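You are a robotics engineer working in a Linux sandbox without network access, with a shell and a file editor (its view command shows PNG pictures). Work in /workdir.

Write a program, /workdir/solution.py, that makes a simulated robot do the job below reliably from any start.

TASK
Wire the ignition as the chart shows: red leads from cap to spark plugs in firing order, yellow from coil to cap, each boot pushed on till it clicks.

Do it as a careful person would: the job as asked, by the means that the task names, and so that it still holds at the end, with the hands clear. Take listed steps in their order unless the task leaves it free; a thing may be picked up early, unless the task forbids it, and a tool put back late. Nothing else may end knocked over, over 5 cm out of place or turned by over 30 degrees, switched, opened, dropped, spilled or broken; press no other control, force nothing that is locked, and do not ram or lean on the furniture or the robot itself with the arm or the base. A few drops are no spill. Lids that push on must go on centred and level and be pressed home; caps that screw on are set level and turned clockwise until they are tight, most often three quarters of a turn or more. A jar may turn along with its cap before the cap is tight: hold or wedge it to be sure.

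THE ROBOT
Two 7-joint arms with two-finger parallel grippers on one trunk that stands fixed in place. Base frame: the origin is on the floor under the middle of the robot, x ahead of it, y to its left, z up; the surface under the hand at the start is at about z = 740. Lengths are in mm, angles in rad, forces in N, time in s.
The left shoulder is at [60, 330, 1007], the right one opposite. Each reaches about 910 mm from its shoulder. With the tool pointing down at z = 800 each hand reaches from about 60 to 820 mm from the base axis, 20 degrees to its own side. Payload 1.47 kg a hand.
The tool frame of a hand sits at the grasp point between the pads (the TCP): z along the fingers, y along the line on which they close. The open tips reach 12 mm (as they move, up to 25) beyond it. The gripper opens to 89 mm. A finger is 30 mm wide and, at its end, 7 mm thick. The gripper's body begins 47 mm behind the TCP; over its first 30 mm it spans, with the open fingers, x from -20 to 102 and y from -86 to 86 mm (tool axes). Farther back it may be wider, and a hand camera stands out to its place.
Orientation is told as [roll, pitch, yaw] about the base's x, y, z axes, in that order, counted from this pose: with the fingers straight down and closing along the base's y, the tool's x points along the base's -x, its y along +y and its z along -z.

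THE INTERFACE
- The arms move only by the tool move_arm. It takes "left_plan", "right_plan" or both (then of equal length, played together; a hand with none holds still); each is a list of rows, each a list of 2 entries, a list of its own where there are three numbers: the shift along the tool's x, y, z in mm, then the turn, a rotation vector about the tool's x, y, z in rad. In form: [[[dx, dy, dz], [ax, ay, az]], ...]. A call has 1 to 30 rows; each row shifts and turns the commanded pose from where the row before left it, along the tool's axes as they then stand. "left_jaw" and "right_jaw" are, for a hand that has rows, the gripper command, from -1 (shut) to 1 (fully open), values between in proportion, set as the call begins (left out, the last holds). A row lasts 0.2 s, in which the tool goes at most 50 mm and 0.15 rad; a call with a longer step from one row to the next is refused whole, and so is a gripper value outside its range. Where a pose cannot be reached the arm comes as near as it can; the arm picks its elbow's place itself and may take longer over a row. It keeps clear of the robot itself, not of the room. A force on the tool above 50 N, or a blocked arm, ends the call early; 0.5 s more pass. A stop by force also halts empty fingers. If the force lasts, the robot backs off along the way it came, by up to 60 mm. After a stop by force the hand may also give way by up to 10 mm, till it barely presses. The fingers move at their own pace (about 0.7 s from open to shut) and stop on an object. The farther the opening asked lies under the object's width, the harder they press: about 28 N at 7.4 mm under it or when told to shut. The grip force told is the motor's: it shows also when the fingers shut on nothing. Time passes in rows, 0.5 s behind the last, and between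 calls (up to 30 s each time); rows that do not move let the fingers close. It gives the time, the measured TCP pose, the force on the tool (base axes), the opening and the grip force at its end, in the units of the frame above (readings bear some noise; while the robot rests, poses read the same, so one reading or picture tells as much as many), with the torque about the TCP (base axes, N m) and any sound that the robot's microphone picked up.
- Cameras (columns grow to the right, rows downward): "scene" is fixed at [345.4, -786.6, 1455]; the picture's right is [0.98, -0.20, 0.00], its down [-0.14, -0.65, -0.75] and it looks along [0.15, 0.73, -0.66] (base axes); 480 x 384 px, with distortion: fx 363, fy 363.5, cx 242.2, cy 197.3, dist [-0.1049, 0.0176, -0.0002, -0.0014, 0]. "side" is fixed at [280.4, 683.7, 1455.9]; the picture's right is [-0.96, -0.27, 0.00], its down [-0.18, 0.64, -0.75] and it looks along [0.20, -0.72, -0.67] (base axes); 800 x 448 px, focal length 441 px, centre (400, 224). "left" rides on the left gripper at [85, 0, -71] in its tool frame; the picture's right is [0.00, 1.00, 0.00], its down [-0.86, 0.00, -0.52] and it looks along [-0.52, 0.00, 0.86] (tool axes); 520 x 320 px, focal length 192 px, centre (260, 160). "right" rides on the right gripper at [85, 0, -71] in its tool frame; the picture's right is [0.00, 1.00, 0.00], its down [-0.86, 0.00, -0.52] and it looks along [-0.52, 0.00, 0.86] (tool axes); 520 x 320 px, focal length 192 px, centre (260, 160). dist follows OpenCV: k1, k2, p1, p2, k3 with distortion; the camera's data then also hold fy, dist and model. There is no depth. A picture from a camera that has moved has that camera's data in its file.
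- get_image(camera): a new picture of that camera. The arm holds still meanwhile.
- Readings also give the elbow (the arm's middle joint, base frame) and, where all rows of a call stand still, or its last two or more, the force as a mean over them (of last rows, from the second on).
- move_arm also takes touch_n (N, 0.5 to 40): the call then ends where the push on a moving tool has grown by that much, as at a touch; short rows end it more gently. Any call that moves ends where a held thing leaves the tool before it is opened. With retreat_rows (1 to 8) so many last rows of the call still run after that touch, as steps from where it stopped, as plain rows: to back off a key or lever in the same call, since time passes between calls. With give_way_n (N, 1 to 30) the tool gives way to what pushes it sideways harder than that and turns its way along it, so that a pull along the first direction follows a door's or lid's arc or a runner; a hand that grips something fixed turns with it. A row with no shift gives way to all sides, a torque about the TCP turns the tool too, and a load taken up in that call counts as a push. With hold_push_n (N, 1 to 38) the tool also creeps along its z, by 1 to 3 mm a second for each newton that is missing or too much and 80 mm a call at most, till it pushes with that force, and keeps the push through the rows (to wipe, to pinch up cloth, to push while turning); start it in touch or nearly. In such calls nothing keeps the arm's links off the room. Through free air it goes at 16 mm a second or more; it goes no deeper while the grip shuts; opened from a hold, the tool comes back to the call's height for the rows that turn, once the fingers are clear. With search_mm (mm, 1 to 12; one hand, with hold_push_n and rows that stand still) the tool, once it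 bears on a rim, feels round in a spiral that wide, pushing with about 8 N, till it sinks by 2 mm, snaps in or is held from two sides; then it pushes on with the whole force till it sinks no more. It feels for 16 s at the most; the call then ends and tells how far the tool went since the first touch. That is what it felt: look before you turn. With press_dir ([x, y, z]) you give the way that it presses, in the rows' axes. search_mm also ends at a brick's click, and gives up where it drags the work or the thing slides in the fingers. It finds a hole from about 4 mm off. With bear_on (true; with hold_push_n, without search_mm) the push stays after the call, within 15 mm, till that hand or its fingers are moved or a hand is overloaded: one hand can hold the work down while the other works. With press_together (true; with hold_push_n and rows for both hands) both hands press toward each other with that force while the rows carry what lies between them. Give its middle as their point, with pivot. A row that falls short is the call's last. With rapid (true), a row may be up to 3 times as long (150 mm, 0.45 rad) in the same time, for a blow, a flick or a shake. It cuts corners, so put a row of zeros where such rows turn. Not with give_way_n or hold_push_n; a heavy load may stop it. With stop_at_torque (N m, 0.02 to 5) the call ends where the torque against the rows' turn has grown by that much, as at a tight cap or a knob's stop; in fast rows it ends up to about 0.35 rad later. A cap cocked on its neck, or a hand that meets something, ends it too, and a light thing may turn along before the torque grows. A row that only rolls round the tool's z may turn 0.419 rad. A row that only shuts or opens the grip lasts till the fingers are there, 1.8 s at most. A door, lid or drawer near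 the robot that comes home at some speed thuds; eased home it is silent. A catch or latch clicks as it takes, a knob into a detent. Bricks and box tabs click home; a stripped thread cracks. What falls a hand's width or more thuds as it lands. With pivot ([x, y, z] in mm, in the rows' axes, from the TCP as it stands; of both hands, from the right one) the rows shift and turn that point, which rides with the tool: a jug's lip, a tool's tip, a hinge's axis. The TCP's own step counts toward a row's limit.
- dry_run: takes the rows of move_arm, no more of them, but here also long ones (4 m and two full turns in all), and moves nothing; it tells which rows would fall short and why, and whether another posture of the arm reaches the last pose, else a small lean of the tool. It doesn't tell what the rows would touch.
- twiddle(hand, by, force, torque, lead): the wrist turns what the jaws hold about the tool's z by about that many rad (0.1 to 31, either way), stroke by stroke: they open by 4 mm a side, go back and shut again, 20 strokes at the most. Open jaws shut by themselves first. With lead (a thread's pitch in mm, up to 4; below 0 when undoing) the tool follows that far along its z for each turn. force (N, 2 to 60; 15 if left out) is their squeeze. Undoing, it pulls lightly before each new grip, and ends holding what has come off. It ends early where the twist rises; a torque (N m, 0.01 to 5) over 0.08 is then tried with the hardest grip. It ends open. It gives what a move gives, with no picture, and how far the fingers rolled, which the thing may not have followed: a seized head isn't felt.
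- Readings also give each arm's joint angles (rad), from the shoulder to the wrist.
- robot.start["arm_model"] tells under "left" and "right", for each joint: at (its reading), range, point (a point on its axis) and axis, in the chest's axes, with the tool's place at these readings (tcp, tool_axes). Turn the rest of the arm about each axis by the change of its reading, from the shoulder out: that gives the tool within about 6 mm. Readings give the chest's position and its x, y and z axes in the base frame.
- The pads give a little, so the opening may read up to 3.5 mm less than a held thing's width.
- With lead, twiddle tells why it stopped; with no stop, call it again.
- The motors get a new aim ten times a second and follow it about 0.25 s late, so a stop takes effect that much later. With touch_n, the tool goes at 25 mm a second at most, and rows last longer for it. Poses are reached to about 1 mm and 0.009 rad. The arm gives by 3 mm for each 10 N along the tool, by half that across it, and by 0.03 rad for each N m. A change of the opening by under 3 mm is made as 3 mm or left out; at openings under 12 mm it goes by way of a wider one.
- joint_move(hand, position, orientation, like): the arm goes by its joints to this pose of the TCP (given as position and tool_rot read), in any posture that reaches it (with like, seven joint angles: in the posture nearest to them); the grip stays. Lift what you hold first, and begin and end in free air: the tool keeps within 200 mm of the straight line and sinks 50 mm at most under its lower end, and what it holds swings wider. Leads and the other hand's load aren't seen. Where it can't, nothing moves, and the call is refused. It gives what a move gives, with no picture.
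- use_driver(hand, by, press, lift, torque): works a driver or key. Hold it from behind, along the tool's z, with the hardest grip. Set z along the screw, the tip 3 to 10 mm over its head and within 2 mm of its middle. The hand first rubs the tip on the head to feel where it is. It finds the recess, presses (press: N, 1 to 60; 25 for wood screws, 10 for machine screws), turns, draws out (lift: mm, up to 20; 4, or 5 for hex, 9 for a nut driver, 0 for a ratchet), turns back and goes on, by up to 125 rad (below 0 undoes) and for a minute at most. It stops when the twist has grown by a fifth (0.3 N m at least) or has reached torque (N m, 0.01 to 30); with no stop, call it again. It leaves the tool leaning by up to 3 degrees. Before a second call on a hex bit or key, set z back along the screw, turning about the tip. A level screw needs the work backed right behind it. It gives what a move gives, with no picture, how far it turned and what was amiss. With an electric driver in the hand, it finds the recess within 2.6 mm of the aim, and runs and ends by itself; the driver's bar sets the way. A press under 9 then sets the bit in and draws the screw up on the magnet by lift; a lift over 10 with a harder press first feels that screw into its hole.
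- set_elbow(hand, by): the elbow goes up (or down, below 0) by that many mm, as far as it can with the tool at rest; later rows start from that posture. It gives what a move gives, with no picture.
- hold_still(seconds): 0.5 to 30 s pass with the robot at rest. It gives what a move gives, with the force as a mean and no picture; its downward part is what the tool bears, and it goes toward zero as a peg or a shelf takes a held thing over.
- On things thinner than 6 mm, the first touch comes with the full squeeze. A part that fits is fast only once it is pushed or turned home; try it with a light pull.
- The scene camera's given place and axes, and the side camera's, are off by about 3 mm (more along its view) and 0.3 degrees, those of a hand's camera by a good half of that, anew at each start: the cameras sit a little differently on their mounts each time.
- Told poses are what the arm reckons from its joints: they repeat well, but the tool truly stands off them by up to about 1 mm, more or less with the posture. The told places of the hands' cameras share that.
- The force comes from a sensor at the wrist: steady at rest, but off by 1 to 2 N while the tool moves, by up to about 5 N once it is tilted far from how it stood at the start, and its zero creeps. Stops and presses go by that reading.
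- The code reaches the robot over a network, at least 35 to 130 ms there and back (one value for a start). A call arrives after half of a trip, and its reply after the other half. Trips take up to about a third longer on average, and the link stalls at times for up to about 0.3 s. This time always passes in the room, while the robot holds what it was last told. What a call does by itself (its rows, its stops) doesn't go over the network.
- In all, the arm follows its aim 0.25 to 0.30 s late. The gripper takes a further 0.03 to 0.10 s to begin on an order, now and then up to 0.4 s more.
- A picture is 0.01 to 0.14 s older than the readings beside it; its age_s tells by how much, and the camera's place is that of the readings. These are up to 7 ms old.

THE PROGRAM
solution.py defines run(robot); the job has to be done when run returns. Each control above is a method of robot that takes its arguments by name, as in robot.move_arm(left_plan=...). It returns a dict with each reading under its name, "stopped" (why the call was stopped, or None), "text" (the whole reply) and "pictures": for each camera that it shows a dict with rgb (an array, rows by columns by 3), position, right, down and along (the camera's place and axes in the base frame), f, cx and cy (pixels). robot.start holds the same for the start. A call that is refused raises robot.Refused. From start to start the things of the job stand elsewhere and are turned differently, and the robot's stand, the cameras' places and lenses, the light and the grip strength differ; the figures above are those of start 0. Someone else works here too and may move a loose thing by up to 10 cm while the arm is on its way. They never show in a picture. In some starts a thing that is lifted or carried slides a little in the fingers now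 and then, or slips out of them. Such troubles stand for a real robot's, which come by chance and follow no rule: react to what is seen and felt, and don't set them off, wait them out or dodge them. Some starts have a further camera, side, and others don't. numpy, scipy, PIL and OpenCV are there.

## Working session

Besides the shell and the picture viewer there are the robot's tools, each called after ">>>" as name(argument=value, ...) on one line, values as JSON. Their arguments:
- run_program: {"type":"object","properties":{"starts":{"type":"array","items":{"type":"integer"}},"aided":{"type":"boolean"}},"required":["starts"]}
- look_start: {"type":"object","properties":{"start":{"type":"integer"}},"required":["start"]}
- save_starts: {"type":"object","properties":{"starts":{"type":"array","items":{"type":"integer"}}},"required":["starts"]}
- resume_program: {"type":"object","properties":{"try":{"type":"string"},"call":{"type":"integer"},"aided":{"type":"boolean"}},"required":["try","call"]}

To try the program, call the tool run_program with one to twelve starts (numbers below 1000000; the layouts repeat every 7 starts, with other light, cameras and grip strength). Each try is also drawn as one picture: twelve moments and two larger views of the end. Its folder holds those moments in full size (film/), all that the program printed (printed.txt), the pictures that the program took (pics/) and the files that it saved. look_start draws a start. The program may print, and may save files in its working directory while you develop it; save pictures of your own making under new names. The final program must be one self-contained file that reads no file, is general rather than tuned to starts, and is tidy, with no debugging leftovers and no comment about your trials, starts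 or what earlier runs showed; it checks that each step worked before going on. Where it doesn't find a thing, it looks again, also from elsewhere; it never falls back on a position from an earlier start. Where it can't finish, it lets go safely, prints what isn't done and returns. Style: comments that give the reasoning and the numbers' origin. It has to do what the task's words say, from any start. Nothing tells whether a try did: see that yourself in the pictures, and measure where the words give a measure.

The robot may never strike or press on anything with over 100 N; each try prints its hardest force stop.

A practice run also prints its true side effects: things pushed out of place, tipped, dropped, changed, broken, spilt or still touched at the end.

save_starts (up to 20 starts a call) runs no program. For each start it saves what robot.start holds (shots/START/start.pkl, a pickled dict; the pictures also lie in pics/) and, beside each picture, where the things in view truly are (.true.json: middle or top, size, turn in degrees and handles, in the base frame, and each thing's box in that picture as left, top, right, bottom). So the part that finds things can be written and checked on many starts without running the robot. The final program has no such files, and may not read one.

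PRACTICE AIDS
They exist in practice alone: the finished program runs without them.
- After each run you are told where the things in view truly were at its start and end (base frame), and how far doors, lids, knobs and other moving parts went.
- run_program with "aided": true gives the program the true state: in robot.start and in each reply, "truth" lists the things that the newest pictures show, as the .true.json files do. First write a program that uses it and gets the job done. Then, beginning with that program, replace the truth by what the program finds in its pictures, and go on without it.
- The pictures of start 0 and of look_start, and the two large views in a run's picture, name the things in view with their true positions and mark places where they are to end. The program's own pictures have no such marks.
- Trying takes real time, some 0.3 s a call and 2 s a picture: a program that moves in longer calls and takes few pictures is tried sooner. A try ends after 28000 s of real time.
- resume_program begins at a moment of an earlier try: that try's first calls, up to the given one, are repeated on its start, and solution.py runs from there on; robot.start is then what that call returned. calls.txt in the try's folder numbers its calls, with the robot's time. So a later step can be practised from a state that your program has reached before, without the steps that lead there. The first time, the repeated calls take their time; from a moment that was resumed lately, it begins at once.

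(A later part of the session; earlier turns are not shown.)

```bash
cd /workdir && cat src/c_leads.py src/d_hands.py
```

```text
# ---------------------------------------------------------------------------------- the leads

@dataclass(eq=False)
class Boot:
    kind: str
    middle: np.ndarray      # of its axis
    yaw: float              # the way its mouth points
    fit: float              # how well its outline shows, about 0.5 when it lies in the open
    cable: dict             # how much of each colour comes out of its cone, 0 to 1

    @property
    def mouth(self):
        return self.middle + heading(self.yaw) * BOOT_LENGTH[self.kind] / 2

    @property
    def rear(self):
        return 2 * self.middle - self.mouth

    def covers(self, points, margin=2.0):
        offset = points - self.middle
        return ((abs(offset @ heading(self.yaw)) < BOOT_LENGTH[self.kind] / 2 + margin)
                & (abs(offset @ heading(self.yaw + 90)) < BOOT_RADIUS[self.kind] + margin))


@dataclass(eq=False)
class Lead:
    colour: str
    boots: list             # two, or one where the other is hidden or seated
    path: np.ndarray        # points along the cable, from the first boot on
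    cost: float             # how poorly the pictures bear it out
    anchor: Socket = None   # where its other boot is seated

    @cached_property
    def rubber(self):
        """Points that cover its boots to within 3 mm of their outline."""
        marks = grid(np.linspace(-0.42, 0.45, 9), [-6.0, 0.0, 6.0])
        return np.vstack([boot.middle + marks[:, :1] * BOOT_LENGTH[boot.kind] * heading(boot.yaw)
                          + marks[:, 1:] * heading(boot.yaw + 90) for boot in self.boots])


def find_table(views):
    """The table's front, right and left edge: where its colour ends, going out from the middle."""
    xs, ys = np.arange(200, 540, 2.0), np.arange(-800, 800, 2.0)
    points = grid(xs, ys, [TABLE_Z]).reshape(len(xs), len(ys), 3)
    plain = np.zeros(points.shape[:2], bool)
    for view in views:
        red, green, blue = np.moveaxis(view.at(view.rgb, points), -1, 0)
        plain |= view.sees(points) & (green > 0.6) & (abs(red - green) < 0.15 * green) & (abs(blue - green) < 0.15 * green)

    def reach(share, start, way):
        while 0 <= start + 8 * way < len(share) and share[start + way:start + 8 * way:way].max() > 0.3:
            start += way
        return start

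    front = reach(plain[:, abs(ys) < 500].mean(1), len(xs) - 1, -1)
    across = plain[front:].mean(0)
    # The sides have a wooden trim, which is kept out.
    return xs[front], ys[reach(across, len(ys) // 2, -1)] + 24, ys[reach(across, len(ys) // 2, 1)] - 24


class Scene:
    """What one or two pictures show of the table, with the panel and its seated boots masked out."""

    STEP = 8.0              # of a cable's trace

    def __init__(self, views, panel, sockets, table):
        self.views, self.table = views, table
        self.far = panel.world([Panel.SOLIDS[0, 0, 0], 0, 0])[0] + 120.0
        corners = np.array(list(itertools.product((0, 1), repeat=3)))
        for view in views:
            red, green, blue = cv2.split(blur(view.rgb, 0.5))
            rows, columns = np.indices(red.shape)
            seen = view.shows(columns, rows).astype(np.float32)
            for low, high in panel.solids(sockets):
                points = panel.world(low + corners * (high - low))
                if np.all((points - view.position) @ view.axes[2] > 10):
                    outline = cv2.convexHull(np.stack(view.project(points), -1).astype(np.float32))
                    cv2.fillConvexPoly(seen, np.round(outline).astype(np.int32), 0.0)
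            # Colour ratios hold in shadow too. They are 0.5 on a cable; blur thins them to 0.26.
            reddish = (red - green - 0.35 * np.maximum(green - blue, 0)) / (red + green + 0.1)
            yellowish = (green - blue) / (green + blue + 0.1)
            view.maps = cv2.merge([np.clip(reddish / 0.26, 0, 1), np.clip(yellowish / 0.26, 0, 1),
                                   np.minimum(red, 0.9), seen])

    def on_table(self, points):
        front, right, left = self.table
        return (points[..., 0] > front - 2) & (points[..., 1] > right) & (points[..., 1] < left)

    def sample(self, points):
        """How red, yellow and dark the points are (0 to 1), and whether any picture shows them."""
        values = np.array([view.at(view.maps, points) for view in self.views])
        weights = (values[..., 3] > 0.99) * self.on_table(points)
        seen = weights.any(0)
        mean = (values * weights[..., None]).sum(0) / np.maximum(weights.sum(0), 1)[..., None]
        # Rubber has 0.3 of the table's brightness, the deepest shadow under the panel 0.55.
        dark = np.clip((0.68 - mean[..., 2]) / 0.3, 0, 1) * seen
        return {'red': mean[..., 0], 'yellow': mean[..., 1], 'dark': dark, 'seen': seen}

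    def shows_empty(self, socket, panel):
        """Whether the pictures show no cable where it would leave a boot on this socket."""
        stub = socket.rear(panel) - np.outer([6, 10, 14], panel.axes[0])
        shown = [view.at(view.maps, stub)[:, int(socket.colour == 'yellow')].mean() for view in self.views if view.sees(stub).all()]
        return max(shown, default=1.0) < 0.25

    def outline_fit(self, kind, middles, yaws):
        """For many poses of a boot: the mean step in brightness across its outline."""
        half, r = BOOT_LENGTH[kind] / 2, BOOT_RADIUS[kind]
        flank = np.linspace(CONE + 1 - half, half - 3, 6)
        # Along, across, how high the edge stands out (either way, on top only), normal (2), weight.
        marks = np.array([(s, side * r, 0, 0, 0, side, 0.5 / 12) for s in flank for side in (1, -1)]
                         + [(half, t * r, r * np.sqrt(1 - t * t), 0, 1, 0, 0.25 / 3) for t in (-0.6, 0, 0.6)]
                         + [(CONE / 2 - half, side * 7, -2, 0, -0.5, side * 0.87, 0.06) for side in (1, -1)]
                         + [(-half, 0, 0, CABLE_RADIUS, -1, 0, 0.13)])
        axis = heading(yaws)[:, None]
        total, count = 0.0, 0.0
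        for view in self.views:
            sight = (middles - view.position)[:, None]
            off = 1.3 * np.linalg.norm(sight, axis=-1, keepdims=True) / view.f + 0.5
            slant = np.tan(np.arcsin(0.99 * np.sum(axis * unit(sight), -1, keepdims=True)))
            across = unit(np.cross(sight, axis))
            along = marks[:, :1] + marks[:, 2:3] * abs(slant) + marks[:, 3:4] * slant
            edge = middles[:, None] + along * axis + marks[:, 1:2] * across
            normal = marks[:, 4:5] * axis + marks[:, 5:6] * across
            inner, outer = view.at(view.maps, edge - off * normal), view.at(view.maps, edge + off * normal)
            step = outer[..., 2] - inner[..., 2] - np.maximum(inner[..., 2] - 0.55, 0)
            # Near things count for more; a hidden part of the outline counts as a faint one.
            weight = (np.minimum(inner[..., 3], outer[..., 3]) > 0.99) / off[..., 0] ** 2
            total, count = total + weight * step, count + weight
        return ((total + 1e-4 * 0.15) / (count + 1e-4)) @ marks[:, 6]

    def fit_boot(self, kind, middle, yaw, reach=14.0):
        """The boot that fits best near this pose, by searches on ever finer grids."""
        middle = np.array([middle[0], middle[1], TABLE_Z + BOOT_RADIUS[kind]])
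        for along, across, turn in ((reach, 6.0, 12.0), (3.0, 2.0, 4.5), (1.0, 0.7, 1.5)):
            steps = grid(np.linspace(-along, along, 11), np.linspace(-across, across, 5), np.linspace(-turn, turn, 5))
            middles = middle + steps[:, :1] * heading(yaw) + steps[:, 1:2] * heading(yaw + 90)
            fits = self.outline_fit(kind, middles, yaw + steps[:, 2])
            best = np.argmax(fits)
            middle, yaw = middles[best], wrap(yaw + steps[best, 2])
        stub = middle - heading(yaw + np.array([-5.0, 0, 5]))[:, None] * (BOOT_LENGTH[kind] / 2 + np.array([[6], [10], [14]]))
        shown = self.sample(stub - 2 * UP)
        cable = {colour: float(np.where(shown['seen'], shown[colour], 0.3).mean(1).max()) for colour in CABLE_LENGTH}
        return Boot(kind, middle, float(yaw), float(fits[best]), cable)

    def boot_candidates(self):
        """For each dark patch of a boot's size, its fits as either kind and either way round."""
        xs, ys = np.arange(self.table[0] - 10, self.far, 2.0), np.arange(self.table[1], self.table[2], 2.0)
        dark = self.sample(grid(xs, ys, [TABLE_Z + 9.0]))['dark'].reshape(len(xs), len(ys)).astype(np.float32)
        offsets = grid(np.arange(-26, 27, 2.0), np.arange(-26, 27, 2.0), [0.0]).reshape(27, 27, 3)
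        yaws, responses = np.arange(0, 180, 10.0), []
        for yaw in yaws:
            along, across = abs(offsets @ heading(yaw)), abs(offsets @ heading(yaw + 90))
            core, flanks = (along < 18) & (across < 7), (along < 18) & (across > 11) & (across < 17)
            responses.append(cv2.filter2D(dark, -1, (core / core.sum() - 0.6 * flanks / flanks.sum()).astype(np.float32)))
        strength = np.max(responses, axis=0)
        found = []
        while strength.max() > 0.3 and len(found) < 20:
            i, j = np.unravel_index(np.argmax(strength), strength.shape)
            yaw = yaws[np.argmax([response[i, j] for response in responses])]
            fits = [self.fit_boot(kind, (xs[i], ys[j]), yaw + turn) for kind in BOOT_LENGTH for turn in (0, 180)]
            best = max(fits, key=lambda boot: boot.fit)
            cv2.circle(strength, (int(j), int(i)), 4, 0.0, -1)
            ends = [(int((p[1] - ys[0]) / 2), int((p[0] - xs[0]) / 2)) for p in (best.rear, best.mouth)]
            cv2.line(strength, *ends, 0.0, 11)
            found.append(sorted(fits, key=lambda boot: -boot.fit))
        distinct = []
        for fits in sorted(found, key=lambda fits: -fits[0].fit):
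            if fits[0].fit > 0.2 and not any(other[0].covers(fits[0].middle) for other in distinct):
                distinct.append(fits)
        return distinct

    def trace(self, boot, colour):
        """Beam search along the cable. Gives, step by step, the places, yaws, costs and parents."""
        turns = np.array([-24.0, -14, -7, -2.5, 0, 2.5, 7, 14, 24])
        other = 'yellow' if colour == 'red' else 'red'
        start = grid([-2.0, 0, 2], [-10.0, 0, 10])
        place = boot.rear + start[:, :1] * heading(boot.yaw + 90)
        place[:, 2] = TABLE_Z + 5.0
        beams = [(place, boot.yaw + 180 + start[:, 1], np.zeros(len(start)), None)]
        for _ in range(int(CABLE_LENGTH[colour] / self.STEP) + 6):
            place, yaw, cost, _ = beams[-1]
            parent = np.repeat(np.arange(len(yaw)), len(turns))
            turn = np.tile(turns, len(yaw))
            yaw = yaw[parent] + turn
            place = place[parent] + self.STEP * heading(yaw)
            shown = self.sample(place)
            # Where something may lie over the cable, its absence costs less.
            covered = np.where(shown['seen'], np.maximum(shown[other], shown['dark']), 1.0)
            cost = cost[parent] + (1 - shown[colour]) * (1.5 - 1.15 * covered) + (turn / 22.0) ** 2
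            order = np.argsort(cost)
            cells = np.round(np.column_stack([place[order, :2] / 2.5, yaw[order] / 7.0])).astype(np.int64)
            _, first = np.unique(cells @ [1 << 40, 1 << 20, 1], return_index=True)
            keep = order[np.sort(first)[:300]]
            beams.append((place[keep], yaw[keep], cost[keep], parent[keep]))
        return beams

    @staticmethod
    def path_of(beams, step, index):
        path = []
        for place, _, _, parent in beams[step::-1]:
            path.append(place[index])
            index = None if parent is None else parent[index]
        return np.array(path[::-1])

    def join(self, beams, boot, colour):
        """The cost and path of the best trace that runs into this boot's cone at the cable's length."""
        best = (np.inf, 0, 0)
        for step in range(len(beams) - 14, len(beams)):
            place, yaw, cost, _ = beams[step]
            left = boot.rear - place
            along, across = left @ heading(boot.yaw), left @ heading(boot.yaw + 90)
            length = step * self.STEP + along
            total = (cost + (across / 4) ** 2 + (wrap(yaw - boot.yaw) / 25) ** 2 + (along / 10) ** 2
                     + ((length - CABLE_LENGTH[colour]) / 12) ** 2)
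            best = min(best, (total.min(), step, np.argmin(total)))
        return best[0], self.path_of(beams, *best[1:])

    def find_leads(self, loose, former=()):
        """Pairs the boots into at most loose[colour] whole leads; other boots come with a tail only,
        and once for each kind that they may be.

        Crossings are settled by the cable's stiffness and known length, and by the pairs that the
        former survey found."""
        patches = self.boot_candidates()
        ends = []                                           # (patch, boot, colour, doubt, beams)
        for k, fits in enumerate(patches):
            for boot, colour in itertools.product(fits, CABLE_LENGTH):
                doubt = 30 * (fits[0].fit - boot.fit) + 30 * max(0.35 - boot.fit, 0) + 4 * (1 - boot.cable[colour])
                if boot.cable[colour] > 0.25 and doubt < 8 and (colour == 'red' or boot.kind == 'short'):
                    ends.append((k, boot, colour, doubt, self.trace(boot, colour)))

        pairs = []
        for (k, a, colour, doubt_a, beams), (n, b, colour_b, doubt_b, _) in itertools.permutations(ends, 2):
            if k != n and colour == colour_b and (colour == 'yellow' or a.kind != b.kind):
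                cost, path = self.join(beams, b, colour)
                known = any(len(lead.boots) == 2 and all(min(np.linalg.norm(boot.middle - old.middle) for old in lead.boots) < 20
                                                         for boot in (a, b)) for lead in former)
                cost += doubt_a + doubt_b - 8 * known
                if cost < 35:
                    pairs.append(({k, n}, Lead(colour, [a, b], path, cost)))
        pairs = sorted(pairs, key=lambda pair: pair[1].cost)[:40]

        def best_set(first, used, counts):
            best = (0.0, [])
            for i, (pair, lead) in enumerate(pairs[first:], first):
                if counts[lead.colour] > 0 and not pair & used:
                    cost, rest = best_set(i + 1, used | pair, {**counts, lead.colour: counts[lead.colour] - 1})
                    best = min(best, (cost + lead.cost - 35, [i] + rest))
            return best

        chosen = best_set(0, set(), loose)[1]
        leads, used = [pairs[i][1] for i in chosen], set().union(*(pairs[i][0] for i in chosen))
        for k, boot, colour, doubt, beams in sorted(ends, key=lambda end: end[3]):
            step = int(CABLE_LENGTH[colour] / self.STEP)
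            if not used & {k, (k, boot.kind)} and doubt < 4 and boot.cable[colour] > 0.5:
                used.add((k, boot.kind))
                leads.append(Lead(colour, [boot], self.path_of(beams, step, 0), doubt + beams[step][2][0]))
        return leads



# ---------------------------------------------------------------------------------- the hands

# A pose is (x, y, z, yaw, lean, roll) of the TCP. At lean 0 the fingers point down; a lean swings
# them forward, toward the yaw, with the camera on top. A roll then tips the hand to its right.
SIDE = {'left': 1.0, 'right': -1.0}
FLIP = np.diag([1.0, -1, -1])                   # the tool's axes at yaw, lean and roll 0
TOLD_ZERO = np.diag([-1.0, 1, -1])              # and at the robot's own zero
OPEN = 30.0                 # for looking and letting go
ROUND_BOOT = 25.0           # 3 mm to spare on each side, so slim between neighbours
ROUND_CABLE = 15.0
FULL_GAP = 88.8
TIP_Z, TIP_HALF = 24.5, 15.0                    # end and half width of a nearly shut finger

# Boxes round the hand at that opening, in the tool's frame: pads, fingers, knuckles (two), body,
# camera, the box under the body, wrist.
HAND_BOXES = np.array([
    [(-15, -22, 10), (15, 22, 25)], [(-17, -29, -22), (17, 29, 10)], [(-20, -48, -34), (20, 48, -22)],
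    [(-22, -62, -47), (22, 62, -34)], [(-38, -62, -170), (38, 62, -47)], [(30, -22, -135), (108, 22, -65)],
    [(-60, -25, -125), (-35, 25, -90)], [(-48, -48, -320), (48, 48, -170)]], float)


def make_pose(position, yaw, lean, roll=0.0):
    return np.array([*position, yaw, lean, roll], float)


def moved(pose, shift, turn=0.0):
    return pose + make_pose(shift, turn, 0)


def tool_axes(pose):
    return Rotation.from_euler('ZXY', [pose[3], pose[5], -pose[4]], degrees=True).as_matrix() @ FLIP


def between(poses, step, turn):
    """Poses along the straight legs through these, the first left out, in steps no larger than given.
    Each entry may also hold a pose for each hand; the two then keep in step."""
    result = []
    for a, b in zip(poses, poses[1:]):
        count = np.linalg.norm(np.reshape(b - a, (-1, 2, 3)), axis=2) / [step, turn]
        result += list(np.linspace(a, b, int(np.ceil(max(count.max(), 1))) + 1)[1:])
    return result


def hand_meets(points, poses, margin=5.0):
    """Whether the hand comes this near to any of the points on its way through the poses."""
    for pose in between([poses[0], *poses], 20.0, 10.0):
        local = (points[np.linalg.norm(points - pose[:3], axis=1) < 330] - pose[:3]) @ tool_axes(pose)
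        if np.any(np.all((local[:, None] > HAND_BOXES[:, 0] - margin) & (local[:, None] < HAND_BOXES[:, 1] + margin), -1)):
            return True
    return False


def looking_at(spot, yaw, height, lean):
    """The pose that has the camera this high over the table and the spot 50 rows over its middle."""
    ahead = height * np.tan(np.radians(lean - 31.0 + 14.5))    # the camera looks 31 degrees under the fingers
    pose = make_pose((*(spot - ahead * heading(yaw))[:2], TABLE_Z + height), yaw, lean)
    return moved(pose, -tool_axes(pose) @ [85.0, 0, -71.0])


class Arm:
    """Foresees how an arm follows a route. The robot takes each row with the least joint motion, so
    the posture at the outset decides whether a joint runs into its limit or the wrist flips over."""

    # Postures for a hand over the table at yaw 0, with the elbow swung from far in to far out.
    POSTURES = np.linspace([-0.1, -0.9, 0.5, 2.4, 0.3, 1.2, 0.2], [2.2, -1.3, -0.6, 2.3, -1.1, 2.0, 1.5], 8)

    def __init__(self, start, hand):
        model, chest, origin = start['arm_model'][hand], np.array(start['chest axes']), start['chest position']
        self.zero, self.limits = np.array(model['at']), np.transpose(model['range'])
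        self.points, self.axes = model['point'] @ chest + origin, unit(model['axis'] @ chest)
        self.tcp, self.tool = model['tcp'] @ chest + origin, (model['tool_axes'] @ chest).T

    def toward(self, joints, pose):
        """One Newton step for each of these postures. Also gives how far each was off, and its elbow."""
        turn, shift, points, axes = np.eye(3)[None], np.zeros((len(joints), 3)), [], []
        for point, axis, angle in zip(self.points, self.axes, (joints - self.zero).T):
            points.append(turn @ point + shift)
            axes.append(np.broadcast_to(turn @ axis, shift.shape))
            turn = turn @ Rotation.from_rotvec(np.outer(angle, axis)).as_matrix()
            shift = points[-1] - turn @ point
        tcp, points, axes = turn @ self.tcp + shift, np.stack(points, 1), np.stack(axes, 1)
        twist = Rotation.from_matrix(tool_axes(pose) @ np.swapaxes(turn @ self.tool, 1, 2)).as_rotvec()
        error = np.hstack([(pose[:3] - tcp) / 1000, twist])[..., None]
        rates = np.concatenate([np.cross(axes, tcp[:, None] - points) / 1000, axes], 2)
        change = rates @ np.linalg.solve(np.swapaxes(rates, 1, 2) @ rates + 1e-5 * np.eye(6), error)
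        return np.clip(joints + change[..., 0], *self.limits), np.linalg.norm(error[:, :3, 0], axis=1) * 1000, points[:, 3]

    def postures(self, pose):
        joints = self.POSTURES
        for _ in range(8):
            joints = self.toward(joints, pose)[0]
        return joints

    def margins(self, joints, poses):
        """For each posture at the first pose, the least room (rad) that is left on the way through the
        others: to a limit, to a straight elbow, and for the elbow to the trunk and the table. A straight
        wrist counts as little room, since it makes the outcome unsure."""
        least = np.full(len(joints), 0.35)      # more room than this is no better
        for pose in between(poses, 40.0, 7.5):
            joints, miss, elbow = self.toward(self.toward(joints, pose)[0], pose)
            least = np.min([least, *(joints - self.limits[0]).T, *(self.limits[1] - joints).T, joints[:, 3] - 0.6, 0.1 + abs(joints[:, 5]) / 3,
                            (np.hypot(*elbow.T[:2]) - 200) / 200, (elbow[:, 2] - TABLE_Z - 180) / 200, (20 - miss) / 20], axis=0)
            if least.max() <= 0:
                break
        return least


class Hands:
    """Moves the two hands through poses and keeps the newest readings."""

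    def __init__(self, robot):
        self.robot, self.reply = robot, robot.start
        self.arms = {hand: Arm(robot.start, hand) for hand in SIDE}
        self.side_shift = {hand: 0.0 for hand in SIDE}
        # The wrists start half a turn from yaw 0, each wound its own way.
        self.yaw = {'left': -170.0, 'right': 170.0}
        self.latched = False    # a boot snaps as it goes on and pops as it comes off: which was heard last

    def pose(self, hand):
        axes = Rotation.from_euler('xyz', self.reply[hand + '_tool_rot']).as_matrix() @ TOLD_ZERO
        yaw, roll, pitch = Rotation.from_matrix(axes @ FLIP).as_euler('ZXY', degrees=True)
        return make_pose(self.reply[hand + '_position'], self.yaw[hand] + wrap(yaw - self.yaw[hand]), -pitch, roll)

    def gap(self, hand):
        return self.reply[hand + '_finger_gap']

    def force(self, hand):
        return np.linalg.norm(self.reply[hand + '_wrist_force'])

    def rows(self, hand, poses):
        poses = [self.pose(hand), *poses]
        return [[((b[:3] - a[:3]) @ tool_axes(a)).tolist(), Rotation.from_matrix(tool_axes(a).T @ tool_axes(b)).as_rotvec().tolist()]
                for a, b in zip(poses, poses[1:])]

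    def call(self, control, **arguments):
        """One call that moves; tells whether it ran to its end."""
        try:
            self.reply = control(**arguments)
        except self.robot.Refused as refusal:
            raise Trouble(f'the robot refused: {refusal}') from refusal
        for hand in SIDE:
            self.yaw[hand] = self.pose(hand)[3]
        sound = str(self.reply.get('heard'))
        if 'snap' in sound or 'pop' in sound:
            self.latched = sound.rfind('snap') > sound.rfind('pop')
        return not self.reply['stopped']

    def move_both(self, routes, gap=None, step=45.0, **options):
        """Each hand named goes through its poses, leg by leg together. Tells whether all arrived."""
        legs = max(map(len, routes.values()))
        stations = [[self.pose(hand), *route] + [route[-1]] * (legs - len(route)) for hand, route in routes.items()]
        path = np.array(between(np.swapaxes(stations, 0, 1), step, 7.5))    # a row may turn 0.15 rad
        if gap is not None:
            options.update({hand + '_jaw': 2 * gap / FULL_GAP - 1 for hand in routes})
        for first in range(0, len(path), 20):   # under half a turn a call, so the yaw can be followed
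            part = dict(zip(routes, np.swapaxes(path[first:first + 20], 0, 1)))
            if not self.play(part, options):
                # An arm that merely lags, with nothing pushing on it, gets a second call to catch up.
                rest = between([np.array([self.pose(hand) for hand in part]), path[first:first + 20][-1]], step, 7.5)
                lags = len(rest) <= 3 and all(self.force(hand) < 8 for hand in part)
                if self.reply['stopped'] or 'touch_n' in options or not lags or not self.play(dict(zip(part, np.swapaxes(rest, 0, 1))), options):
                    return False
        return True

    def play(self, paths, options):
        """Poses are reached to 1 mm and half a degree; 4 off means that the arm is held up or at a limit."""
        return (self.call(self.robot.move_arm, **{hand + '_plan': self.rows(hand, path) for hand, path in paths.items()}, **options)
                and all(np.abs(self.pose(hand) - path[-1]).max() < 4 for hand, path in paths.items()))

    def move(self, hand, *poses, **options):
        return self.move_both({hand: poses}, **options)

    def shift(self, hand, shift, **options):
        return self.move(hand, moved(self.pose(hand), shift), **options)

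    def press(self, hand, line, way, latched):
        """Pushes or pulls a boot along the line through this pose till it is latched or unlatched, and eases off.

        The catch takes 10 to 18 N, and the arm gives by 1 mm for each 2 N. It also sags by half as much, which
        would cock the boot; so each step of 3 mm takes the hand back to the line too."""
        commanded = start = self.pose(hand)
        for _ in range(12):
            now = self.pose(hand)
            if self.latched == latched or self.force(hand) > 26 or (now - start)[:3] @ way > 14:
                break
            goal = moved(line, ((now - line)[:3] @ way + 3) * way)
            commanded = commanded + goal - now
            if not self.step(hand, goal):
                return
        self.step(hand, 2 * self.pose(hand) - commanded)    # else the arm would lunge on once it lets go

    def step(self, hand, goal):
        return self.call(self.robot.move_arm, **{hand + '_plan': self.rows(hand, between([self.pose(hand), goal], 8.0, 3.0))})

    def set_gap(self, hand, gap):
        self.call(self.robot.move_arm, **{hand + '_plan': [[[0, 0, 0], [0, 0, 0]]], hand + '_jaw': 2 * gap / FULL_GAP - 1})

    def posture_for(self, hand, route):
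        """The joint angles, at the present pose, from which this route is best followed; None if it cannot be."""
        arm, pose = self.arms[hand], self.pose(hand)
        postures = np.vstack([self.reply[hand + '_joint angles'], arm.postures(pose)])
        margins = arm.margins(postures, [pose, *route])
        # A change of posture has to be worth its while.
        best = np.argmax(np.where(margins > 0.08, margins - 0.12 * np.abs(postures - postures[0]).max(1).clip(0, 1.2), -1))
        return postures[best] if margins[best] > 0.08 else None

    def take_posture(self, hand, joints):
        """Swings the elbow round; the hand has to be high over the table."""
        if joints is not None and np.abs(joints - self.reply[hand + '_joint angles']).max() > 0.1:
            with suppress(Trouble):
                self.call(self.robot.joint_move, hand=hand, position=list(self.reply[hand + '_position']),
                          orientation=list(self.reply[hand + '_tool_rot']), like=joints.tolist())

    def picture(self, hand):
        return self.robot.get_image(camera=hand)['pictures'][hand]

    def view(self, hand):
        return View(self.picture(hand), self.side_shift[hand])
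```

```bash
cd /workdir && cat src/e_plan.py
```

```text
# ---------------------------------------------------------------------------------- planning

@dataclass(eq=False)
class Grip:
    spot: np.ndarray        # the point of the lead that comes between the pads
    yaw: float
    lean: float
    boot: Boot = None       # None for a grip on the cable
    slanted: bool = False   # come in along the fingers, not from straight above
    raised: bool = False    # stop at the boot's middle, over any cable that lies beside it

    @cached_property
    def pose(self):
        """The fingers' lowest corner (at lean 0, their end) stands at the spot, just off the table.
        On the thin cable it has to be right on the table to get under its middle."""
        a = np.radians(self.lean)
        ahead = TIP_Z * np.sin(a) - TIP_HALF * np.cos(a) * (self.lean > 0)
        clearance = 2 * CABLE_RADIUS if self.raised else 1.5 if self.boot else 0.0
        height = TIP_Z * np.cos(a) + TIP_HALF * np.sin(a) + clearance
        return make_pose((*(self.spot - ahead * heading(self.yaw))[:2], TABLE_Z + height), self.yaw, self.lean)

    def above(self, height):
        way = -tool_axes(self.pose)[:, 2] if self.slanted else UP
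        return moved(self.pose, way * height / way[2])

    @property
    def opening(self):
        return ROUND_BOOT if self.boot else ROUND_CABLE

    @property
    def lookout(self):
        return looking_at(self.spot, self.yaw, 270.0, np.clip(self.lean - 15.0, 0.0, 25.0))

    @property
    def route(self):
        return [self.lookout, self.above(100.0 - 50 * self.slanted), self.pose]

    @property
    def footprint(self):
        """Where the open fingers come within 15 mm of the table, low enough to land on a lead."""
        a, half = np.radians(self.lean), self.opening / 2 + 6
        back, front = (14 * np.tan(a), min(2 * TIP_HALF * np.cos(a), 14 / np.tan(a))) if self.lean else (TIP_HALF, TIP_HALF)
        places = grid(np.linspace(-back - 20 * self.slanted, front, 7), np.linspace(-half, half, 8))
        return self.spot + places[:, :1] * heading(self.yaw) + places[:, 1:] * heading(self.yaw + 90)

    @property
    def mouth(self):
        """The held boot's mouth in the tool's frame. The fingers centre it, and lift it by 0.7 mm as they shut."""
        ahead = (self.boot.mouth - self.pose[:3]) @ heading(self.yaw)
        return (ahead * heading(self.yaw) + (self.boot.middle[2] + 0.7 - self.pose[2]) * UP) @ tool_axes(self.pose)

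    def carrying(self, place, yaw, roll=0.0):
        """The pose that has the held boot level, with its mouth at this place."""
        pose = make_pose(place, yaw, self.lean, roll)
        return moved(pose, -tool_axes(pose) @ self.mouth)


class Hook(Grip):
    """No hold at all: the shut fingers reach in under the terminals, come down behind a cable and rake it out."""

    # How far in (x) their corner gets along the panel (y), measured by touch: least at the cap and the coil.
    REACH = {-345: 70, -320: 28, -115: 28, -60: 44, 0: 22, 65: 56, 85: 46, 130: 22, 190: 62}

    @property
    def route(self):
        return [moved(self.pose, height * UP - back * heading(self.yaw)) for back, height in ((80, 120), (80, 12), (0, 12), (0, 0))]


# How a boot is held for pushing on: the lean, and how far behind the mouth the fingers' corner is.
# The pads stay behind the part that takes the terminal, and the lean keeps the camera off the panel.
# With the yellow lead it is less: the two hands then clear each other, and the knuckles the red cables.
WORK_GRIP = {('red', 'short'): (30.0, 38.0), ('red', 'long'): (30.0, 43.0), ('yellow', 'short'): (15.0, 49.0)}


def work_grip(colour, boot):
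    lean, behind = WORK_GRIP[colour, boot.kind]
    return Grip(boot.mouth - behind * heading(boot.yaw), boot.yaw, lean, boot)


@dataclass(eq=False)
class Berth:
    """Where a boot is to lie until its turn: its middle, and the way its cable leaves it."""
    name: tuple
    place: np.ndarray
    way: float

    def miss(self, point):
        """How far a point is off: the way of the cable, and to either side."""
        return (point - self.place) @ heading(self.way), abs((point - self.place) @ heading(self.way + 90))


class Planner:
    """Knows from one survey what is in the way, where the leads should wait, and how to get them there.

    Finished red leads hang in loops between the cap and the last plug. So the loose ones wait side by
    side in lanes that run through under those loops, with a boot showing on either side. From there a
    short boot goes straight to the cap and hardly stirs the rest. The yellow lead waits aslant to the left.
    """

    # In the panel's frame. The last lane leaves room for the hand's 62 mm half width before the terminals.
    LAST_LANE, SHORT_Y, LONG_Y = -90.0, 100.0, -440.0
    YELLOW_WAITING = (-212.0, 465.0, 0.0), (-20.0, 165.0, 0.0)
    YELLOW_READY = (-170.0, 430.0, 0.0), (-212.0, 60.0, 0.0)        # where the right hand reaches its near end
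    # For the free boot of a lead that has its other one on the cap: in its reach, behind the lanes in use.
    FREE_END = (-85.0, -405.0, 0.0), 112.0
    BEYOND_COIL = 265.0     # from here on a boot can be gripped however far back it lies

    def __init__(self, scene, leads, panel, sockets):
        """The leads come in the order of their lanes, from front to back."""
        self.leads, self.panel, self.table = leads, panel, scene.table
        self.solid = panel.world(np.vstack([
            grid(*[np.linspace(a, b, int((b - a) / 12) + 2) for a, b in zip(low, high)]) for low, high in panel.solids(sockets)]))
        # The cable of a seated boot leaves it level and has sunk to the table after some 170 mm.
        run = np.arange(0, 150, 10.0)[:, None]
        self.arches = np.vstack([np.zeros((0, 3))] + [socket.rear(panel) - run * panel.axes[0] - (run / 170) ** 2 * (socket.tip[2] - TABLE_Z) * UP
                                                      for socket in sockets if socket.filled])
        # Colour that belongs to no loose lead is the loop of a finished one; rubber may be a missed boot.
        spots = grid(np.arange(self.table[0] + 12, scene.far, 4.0), np.arange(self.table[1], self.table[2], 4.0), [TABLE_Z + 5])
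        shown = scene.sample(spots)
        stray = self.distances(spots, [part for lead in leads for part in (lead.path, lead.rubber)]) > 10
        self.stray_cable = spots[stray & (np.maximum(shown['red'], shown['yellow']) > 0.45)]
        self.stray_rubber = spots[stray & (shown['dark'] > 0.9)]
        self.reds_done = all(socket.filled for socket in sockets if socket.colour == 'red')
        self.berths = dict(self.assign_berths())

    @staticmethod
    def distances(points, parts):
        """How far, seen from above, each point is from the nearest of these sets of points."""
        return cKDTree(np.vstack([*parts, np.full(3, 1e4)])[:, :2]).query(points[:, :2])[0]

    def room(self, points, lead):
        """How far each point is from the cables and from the boots of all but this lead."""
        others = [other for other in self.leads if other is not lead]
        return (self.distances(points, [other.path for other in others] + [self.stray_cable]),
                self.distances(points, [other.rubber for other in others] + [self.stray_rubber]))

    def assign_berths(self):
        panel = self.panel
        first = panel.local(np.array([self.table[0] + 42, panel.origin[1], TABLE_Z]))[0]
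        lanes = enumerate(np.linspace(first, self.LAST_LANE, 4))
        for lead in self.leads:
            if lead.anchor is not None:
                place, way = self.FREE_END
                yield lead.boots[0], Berth((lead.colour, 'free end'), panel.world(place), panel.yaw + way)
                continue
            if lead.colour == 'red':
                lane, x = next(lanes)
                left, right = panel.world([(x, self.SHORT_Y, 0), (x, self.LONG_Y, 0)])
            else:
                lane, (left, right) = 'yellow', panel.world(self.YELLOW_READY if self.reds_done else self.YELLOW_WAITING)
            for boot in lead.boots:
                is_left = boot.kind == 'short' if lead.colour == 'red' else boot.middle[1] > lead.path[:, 1].mean()
                here, there = (left, right) if is_left else (right, left)
                yield boot, Berth((lane, 'left' if is_left else 'right'), here, float(yaw_of(there - here)))

    def is_free(self, grip, lead):
        """Whether the hand can come down to this grip. A finger is thicker at a boot's height than at its end."""
        cables, boots = self.room(grip.footprint, lead)
        clear = boots.min() > 6 if grip.raised else boots.min() > 10 and cables.min() > 6
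        return clear and grip.spot[0] > self.table[0] + 5 and not hand_meets(self.solid, grip.route)

    def in_the_way(self, grip, lead):
        """The other loose leads that lie under this grip, each with its boot that is farther from there."""
        return [(other, max(other.boots, key=lambda boot: np.linalg.norm(boot.middle - grip.spot))) for other in self.leads
                if other is not lead and other.anchor is None and self.distances(grip.footprint, [other.path, other.rubber]).min() <= 10]

    def is_behind_lanes(self, point):
        return self.panel.local(point)[0] > self.LAST_LANE + 15

    def lies_well(self, lead, boot):
        """Whether a boot is near its berth, off the table's edge, and could be taken for pushing on.
        The yellow lead need not be free to grip till its turn has come."""
        inward, across = self.berths[boot].miss(boot.middle)
        waits = lead.colour == 'yellow' and not self.reds_done
        return (abs(inward) < 40 and across < 50 and boot.middle[0] > self.table[0] + 28
                and (waits or self.is_free(work_grip(lead.colour, boot), lead)))

    def chores(self, tries):
        """The boots that should be moved, each with its lead, lane by lane. Mere pulls along a lane come
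        later, since boots that lie abreast are harder to grip; and last come the boots that have had their
        share of drags. tries counts the drags by the berths' names."""
        found = []
        for rank, lead in enumerate(self.leads):
            for boot in lead.boots:
                berth, well = self.berths[boot], self.lies_well(lead, boot)
                inward, across = berth.miss(boot.middle)
                if not well or inward > 25 or across > 11:
                    # A boot well off its lane goes before the pull on the other end, which might draw it
                    # under the terminals. A short one is in most danger of that.
                    urge = (across > 25) * (1 + (boot.kind == 'short' and lead.colour == 'red' and self.is_behind_lanes(boot.middle)))
                    found.append(((tries[berth.name] // (1 if well else 4), across <= 11, rank, -urge, -inward), lead, boot))
        return [chore[1:] for chore in sorted(found, key=lambda chore: chore[0])]

    def holds(self, lead, boot):
        """Grips to move this boot by: each with its distance from the boot along the lead, and the way
        in which the lead runs on from there."""
        def on_boot(held):
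            for raised, along, turn in itertools.product((False, True), (4.0, BOOT_LENGTH[held.kind] / 2 - 4), (0, 180)):
                yield Grip(held.middle + along * heading(held.yaw), wrap(held.yaw + turn), 0.0, held, raised=raised)
            yield Grip(held.middle - 5 * heading(held.yaw), held.yaw, 55.0, held)
            yield Grip(held.middle, wrap(held.yaw + 180), 55.0, held, slanted=True)

        for grip in on_boot(boot):
            yield grip, (boot.middle - grip.spot) @ heading(boot.yaw), boot.yaw + 180
        path = lead.path if boot is lead.boots[0] else lead.path[::-1]
        # A lone boot's trace is only sure near that boot.
        for i in range(2, len(path) - 2 if len(lead.boots) == 2 else 20, 2):
            distance, way = BOOT_LENGTH[boot.kind] / 2 + i * Scene.STEP, float(yaw_of(path[i + 2] - path[i - 2]))
            for turn in (0, 180) if 4 <= i < len(path) - 4 else ():     # clear of the lead's own boots
                yield Grip(path[i], wrap(way + turn), 0.0), distance, way
            if self.is_behind_lanes(boot.middle) and self.is_behind_lanes(path[i]) and abs(heading(way) @ self.panel.axes[1]) > 0.7:
                # The fingers' slanting underside meets the cable 11 mm from their corner.
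                yield Hook(path[i] + 13 * self.panel.axes[0], self.panel.yaw, 58.0), distance, way
        for other in lead.boots:
            for grip in on_boot(other) if other is not boot else ():
                yield grip, CABLE_LENGTH[lead.colour] + BOOT_LENGTH[boot.kind] / 2 + np.linalg.norm(grip.spot - other.rear), other.yaw

    def drags(self, lead, boot, forced):
        """Ways to bring a boot toward its berth, the best first: (grip, poses).

        A rake is less exact than a grip, so it ranks like one that is 100 mm farther off. Forced moves
        are for a boot that nothing else helps; they may disturb the other leads."""
        for grip, distance, way in sorted(self.holds(lead, boot), key=lambda hold: max(hold[1], 20) + 30 * hold[0].raised + 100 * isinstance(hold[0], Hook)):
            if isinstance(grip, Hook):
                routes, obstacles = self.rake_routes(grip, lead, forced), self.arches
            else:
                shift, turn = self.shove(grip, boot) if forced else self.lay(grip, distance, way, lead, boot)
                worth_it = max(np.linalg.norm(shift), abs(turn) * (distance < 100)) > 5 + distance / 15
                routes = drag_routes(grip.pose, shift, turn) if worth_it and self.is_free(grip, lead) else []
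                obstacles = np.vstack([self.solid, self.arches])
            for route in routes:
                if not hand_meets(obstacles, grip.route + route + [moved(route[-1], 140 * UP)]):
                    yield grip, route
                    break

    def lay(self, grip, distance, way, lead, boot):
        """The shift and turn that take the gripped part to its own place in the lane.

        The cable is stiff and the boots roll, so the lead follows much like a rod. But a long stretch
        that is pushed bows out to either side; the part then only goes sideways."""
        berth = self.berths[boot]
        shift = (berth.place + distance * heading(berth.way) - grip.spot) * [1, 1, 0]
        along = shift @ heading(berth.way)
        if lead.anchor is None and (distance if along < 0 else CABLE_LENGTH[lead.colour] + 50 - distance) > 130:
            shift -= along * heading(berth.way)
        return shift, float(np.clip(wrap(berth.way - way), -100, 100))

    def shove(self, grip, boot):
        """The shift that pushes a boot on along the panel: out from under it, or past a close neighbour."""
        side = np.sign(heading(boot.yaw) @ self.panel.axes[1])
        way_out = self.panel.local(boot.middle)[1] - (self.BEYOND_COIL if side > 0 else self.LONG_Y)
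        length = np.clip(-side * way_out, 0, 180 if self.is_behind_lanes(boot.middle) else 55)
        return np.array([min(self.LAST_LANE - self.panel.local(grip.spot)[0], 0), side * length, 0]) @ self.panel.axes, 0.0

    def rake_routes(self, hook, lead, forced):
        """The stroke out to the last lane. Unless it is forced, it stops short of other leads, and is only
        made where the fingers get well behind the cable."""
        x, y, _ = self.panel.local(hook.spot)
        if x > np.interp(y, *zip(*Hook.REACH.items())) + 7 * forced:
            return []
        strokes = np.arange(10.0, x - self.LAST_LANE - 8, 4.0)
        room = np.minimum(*self.room(hook.spot - np.outer(strokes + 12, self.panel.axes[0]), lead))
        strokes = strokes[forced | (np.minimum.accumulate(room) > 22)]
        return [[moved(hook.pose, -strokes[-1] * self.panel.axes[0])]] if len(strokes) >= 4 else []


def drag_routes(pose, shift, turn):
    """From a grip up over the other boots (19 mm high) and down again: straight, or round the panel's corner."""
    end = moved(pose, shift, turn)
    return [[moved(pose, 6 * UP), moved(pose, corner + 28 * UP, turn / 3), moved(end, 28 * UP), moved(end, 2 * UP)]
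            for corner in (shift / 3, shift * ([1, 0, 0] if shift[0] < 0 else [0, 1, 0]))]


def in_lane_order(leads, former, panel):
    """The leads from front to back. They keep their former order, lest two be sent to one lane; newly
    found ones go behind. An end that lies in under the terminals counts the more: it cannot be lifted
    over another lead."""
    def depth(lead):
        x, y, _ = panel.local(lead.path).T
        return x.mean() + 2 * sum(max(x[end] - Planner.LAST_LANE - 15, 0) for end in (0, -1) if abs(y[end] + 70) < 200)

    def change(old, new):
        return 1e3 * (old.colour != new.colour) + np.mean(
            [np.sqrt(min(np.linalg.norm(boot.middle - other.middle) for other in old.boots)) for boot in new.boots])

    changes = np.reshape([change(old, new) for old in former for new in leads], (len(former), len(leads)))
    known = [leads[k] for i, k in zip(*linear_sum_assignment(changes)) if changes[i, k] < 1e3]
    return known + sorted((lead for lead in leads if lead not in known), key=depth)
```

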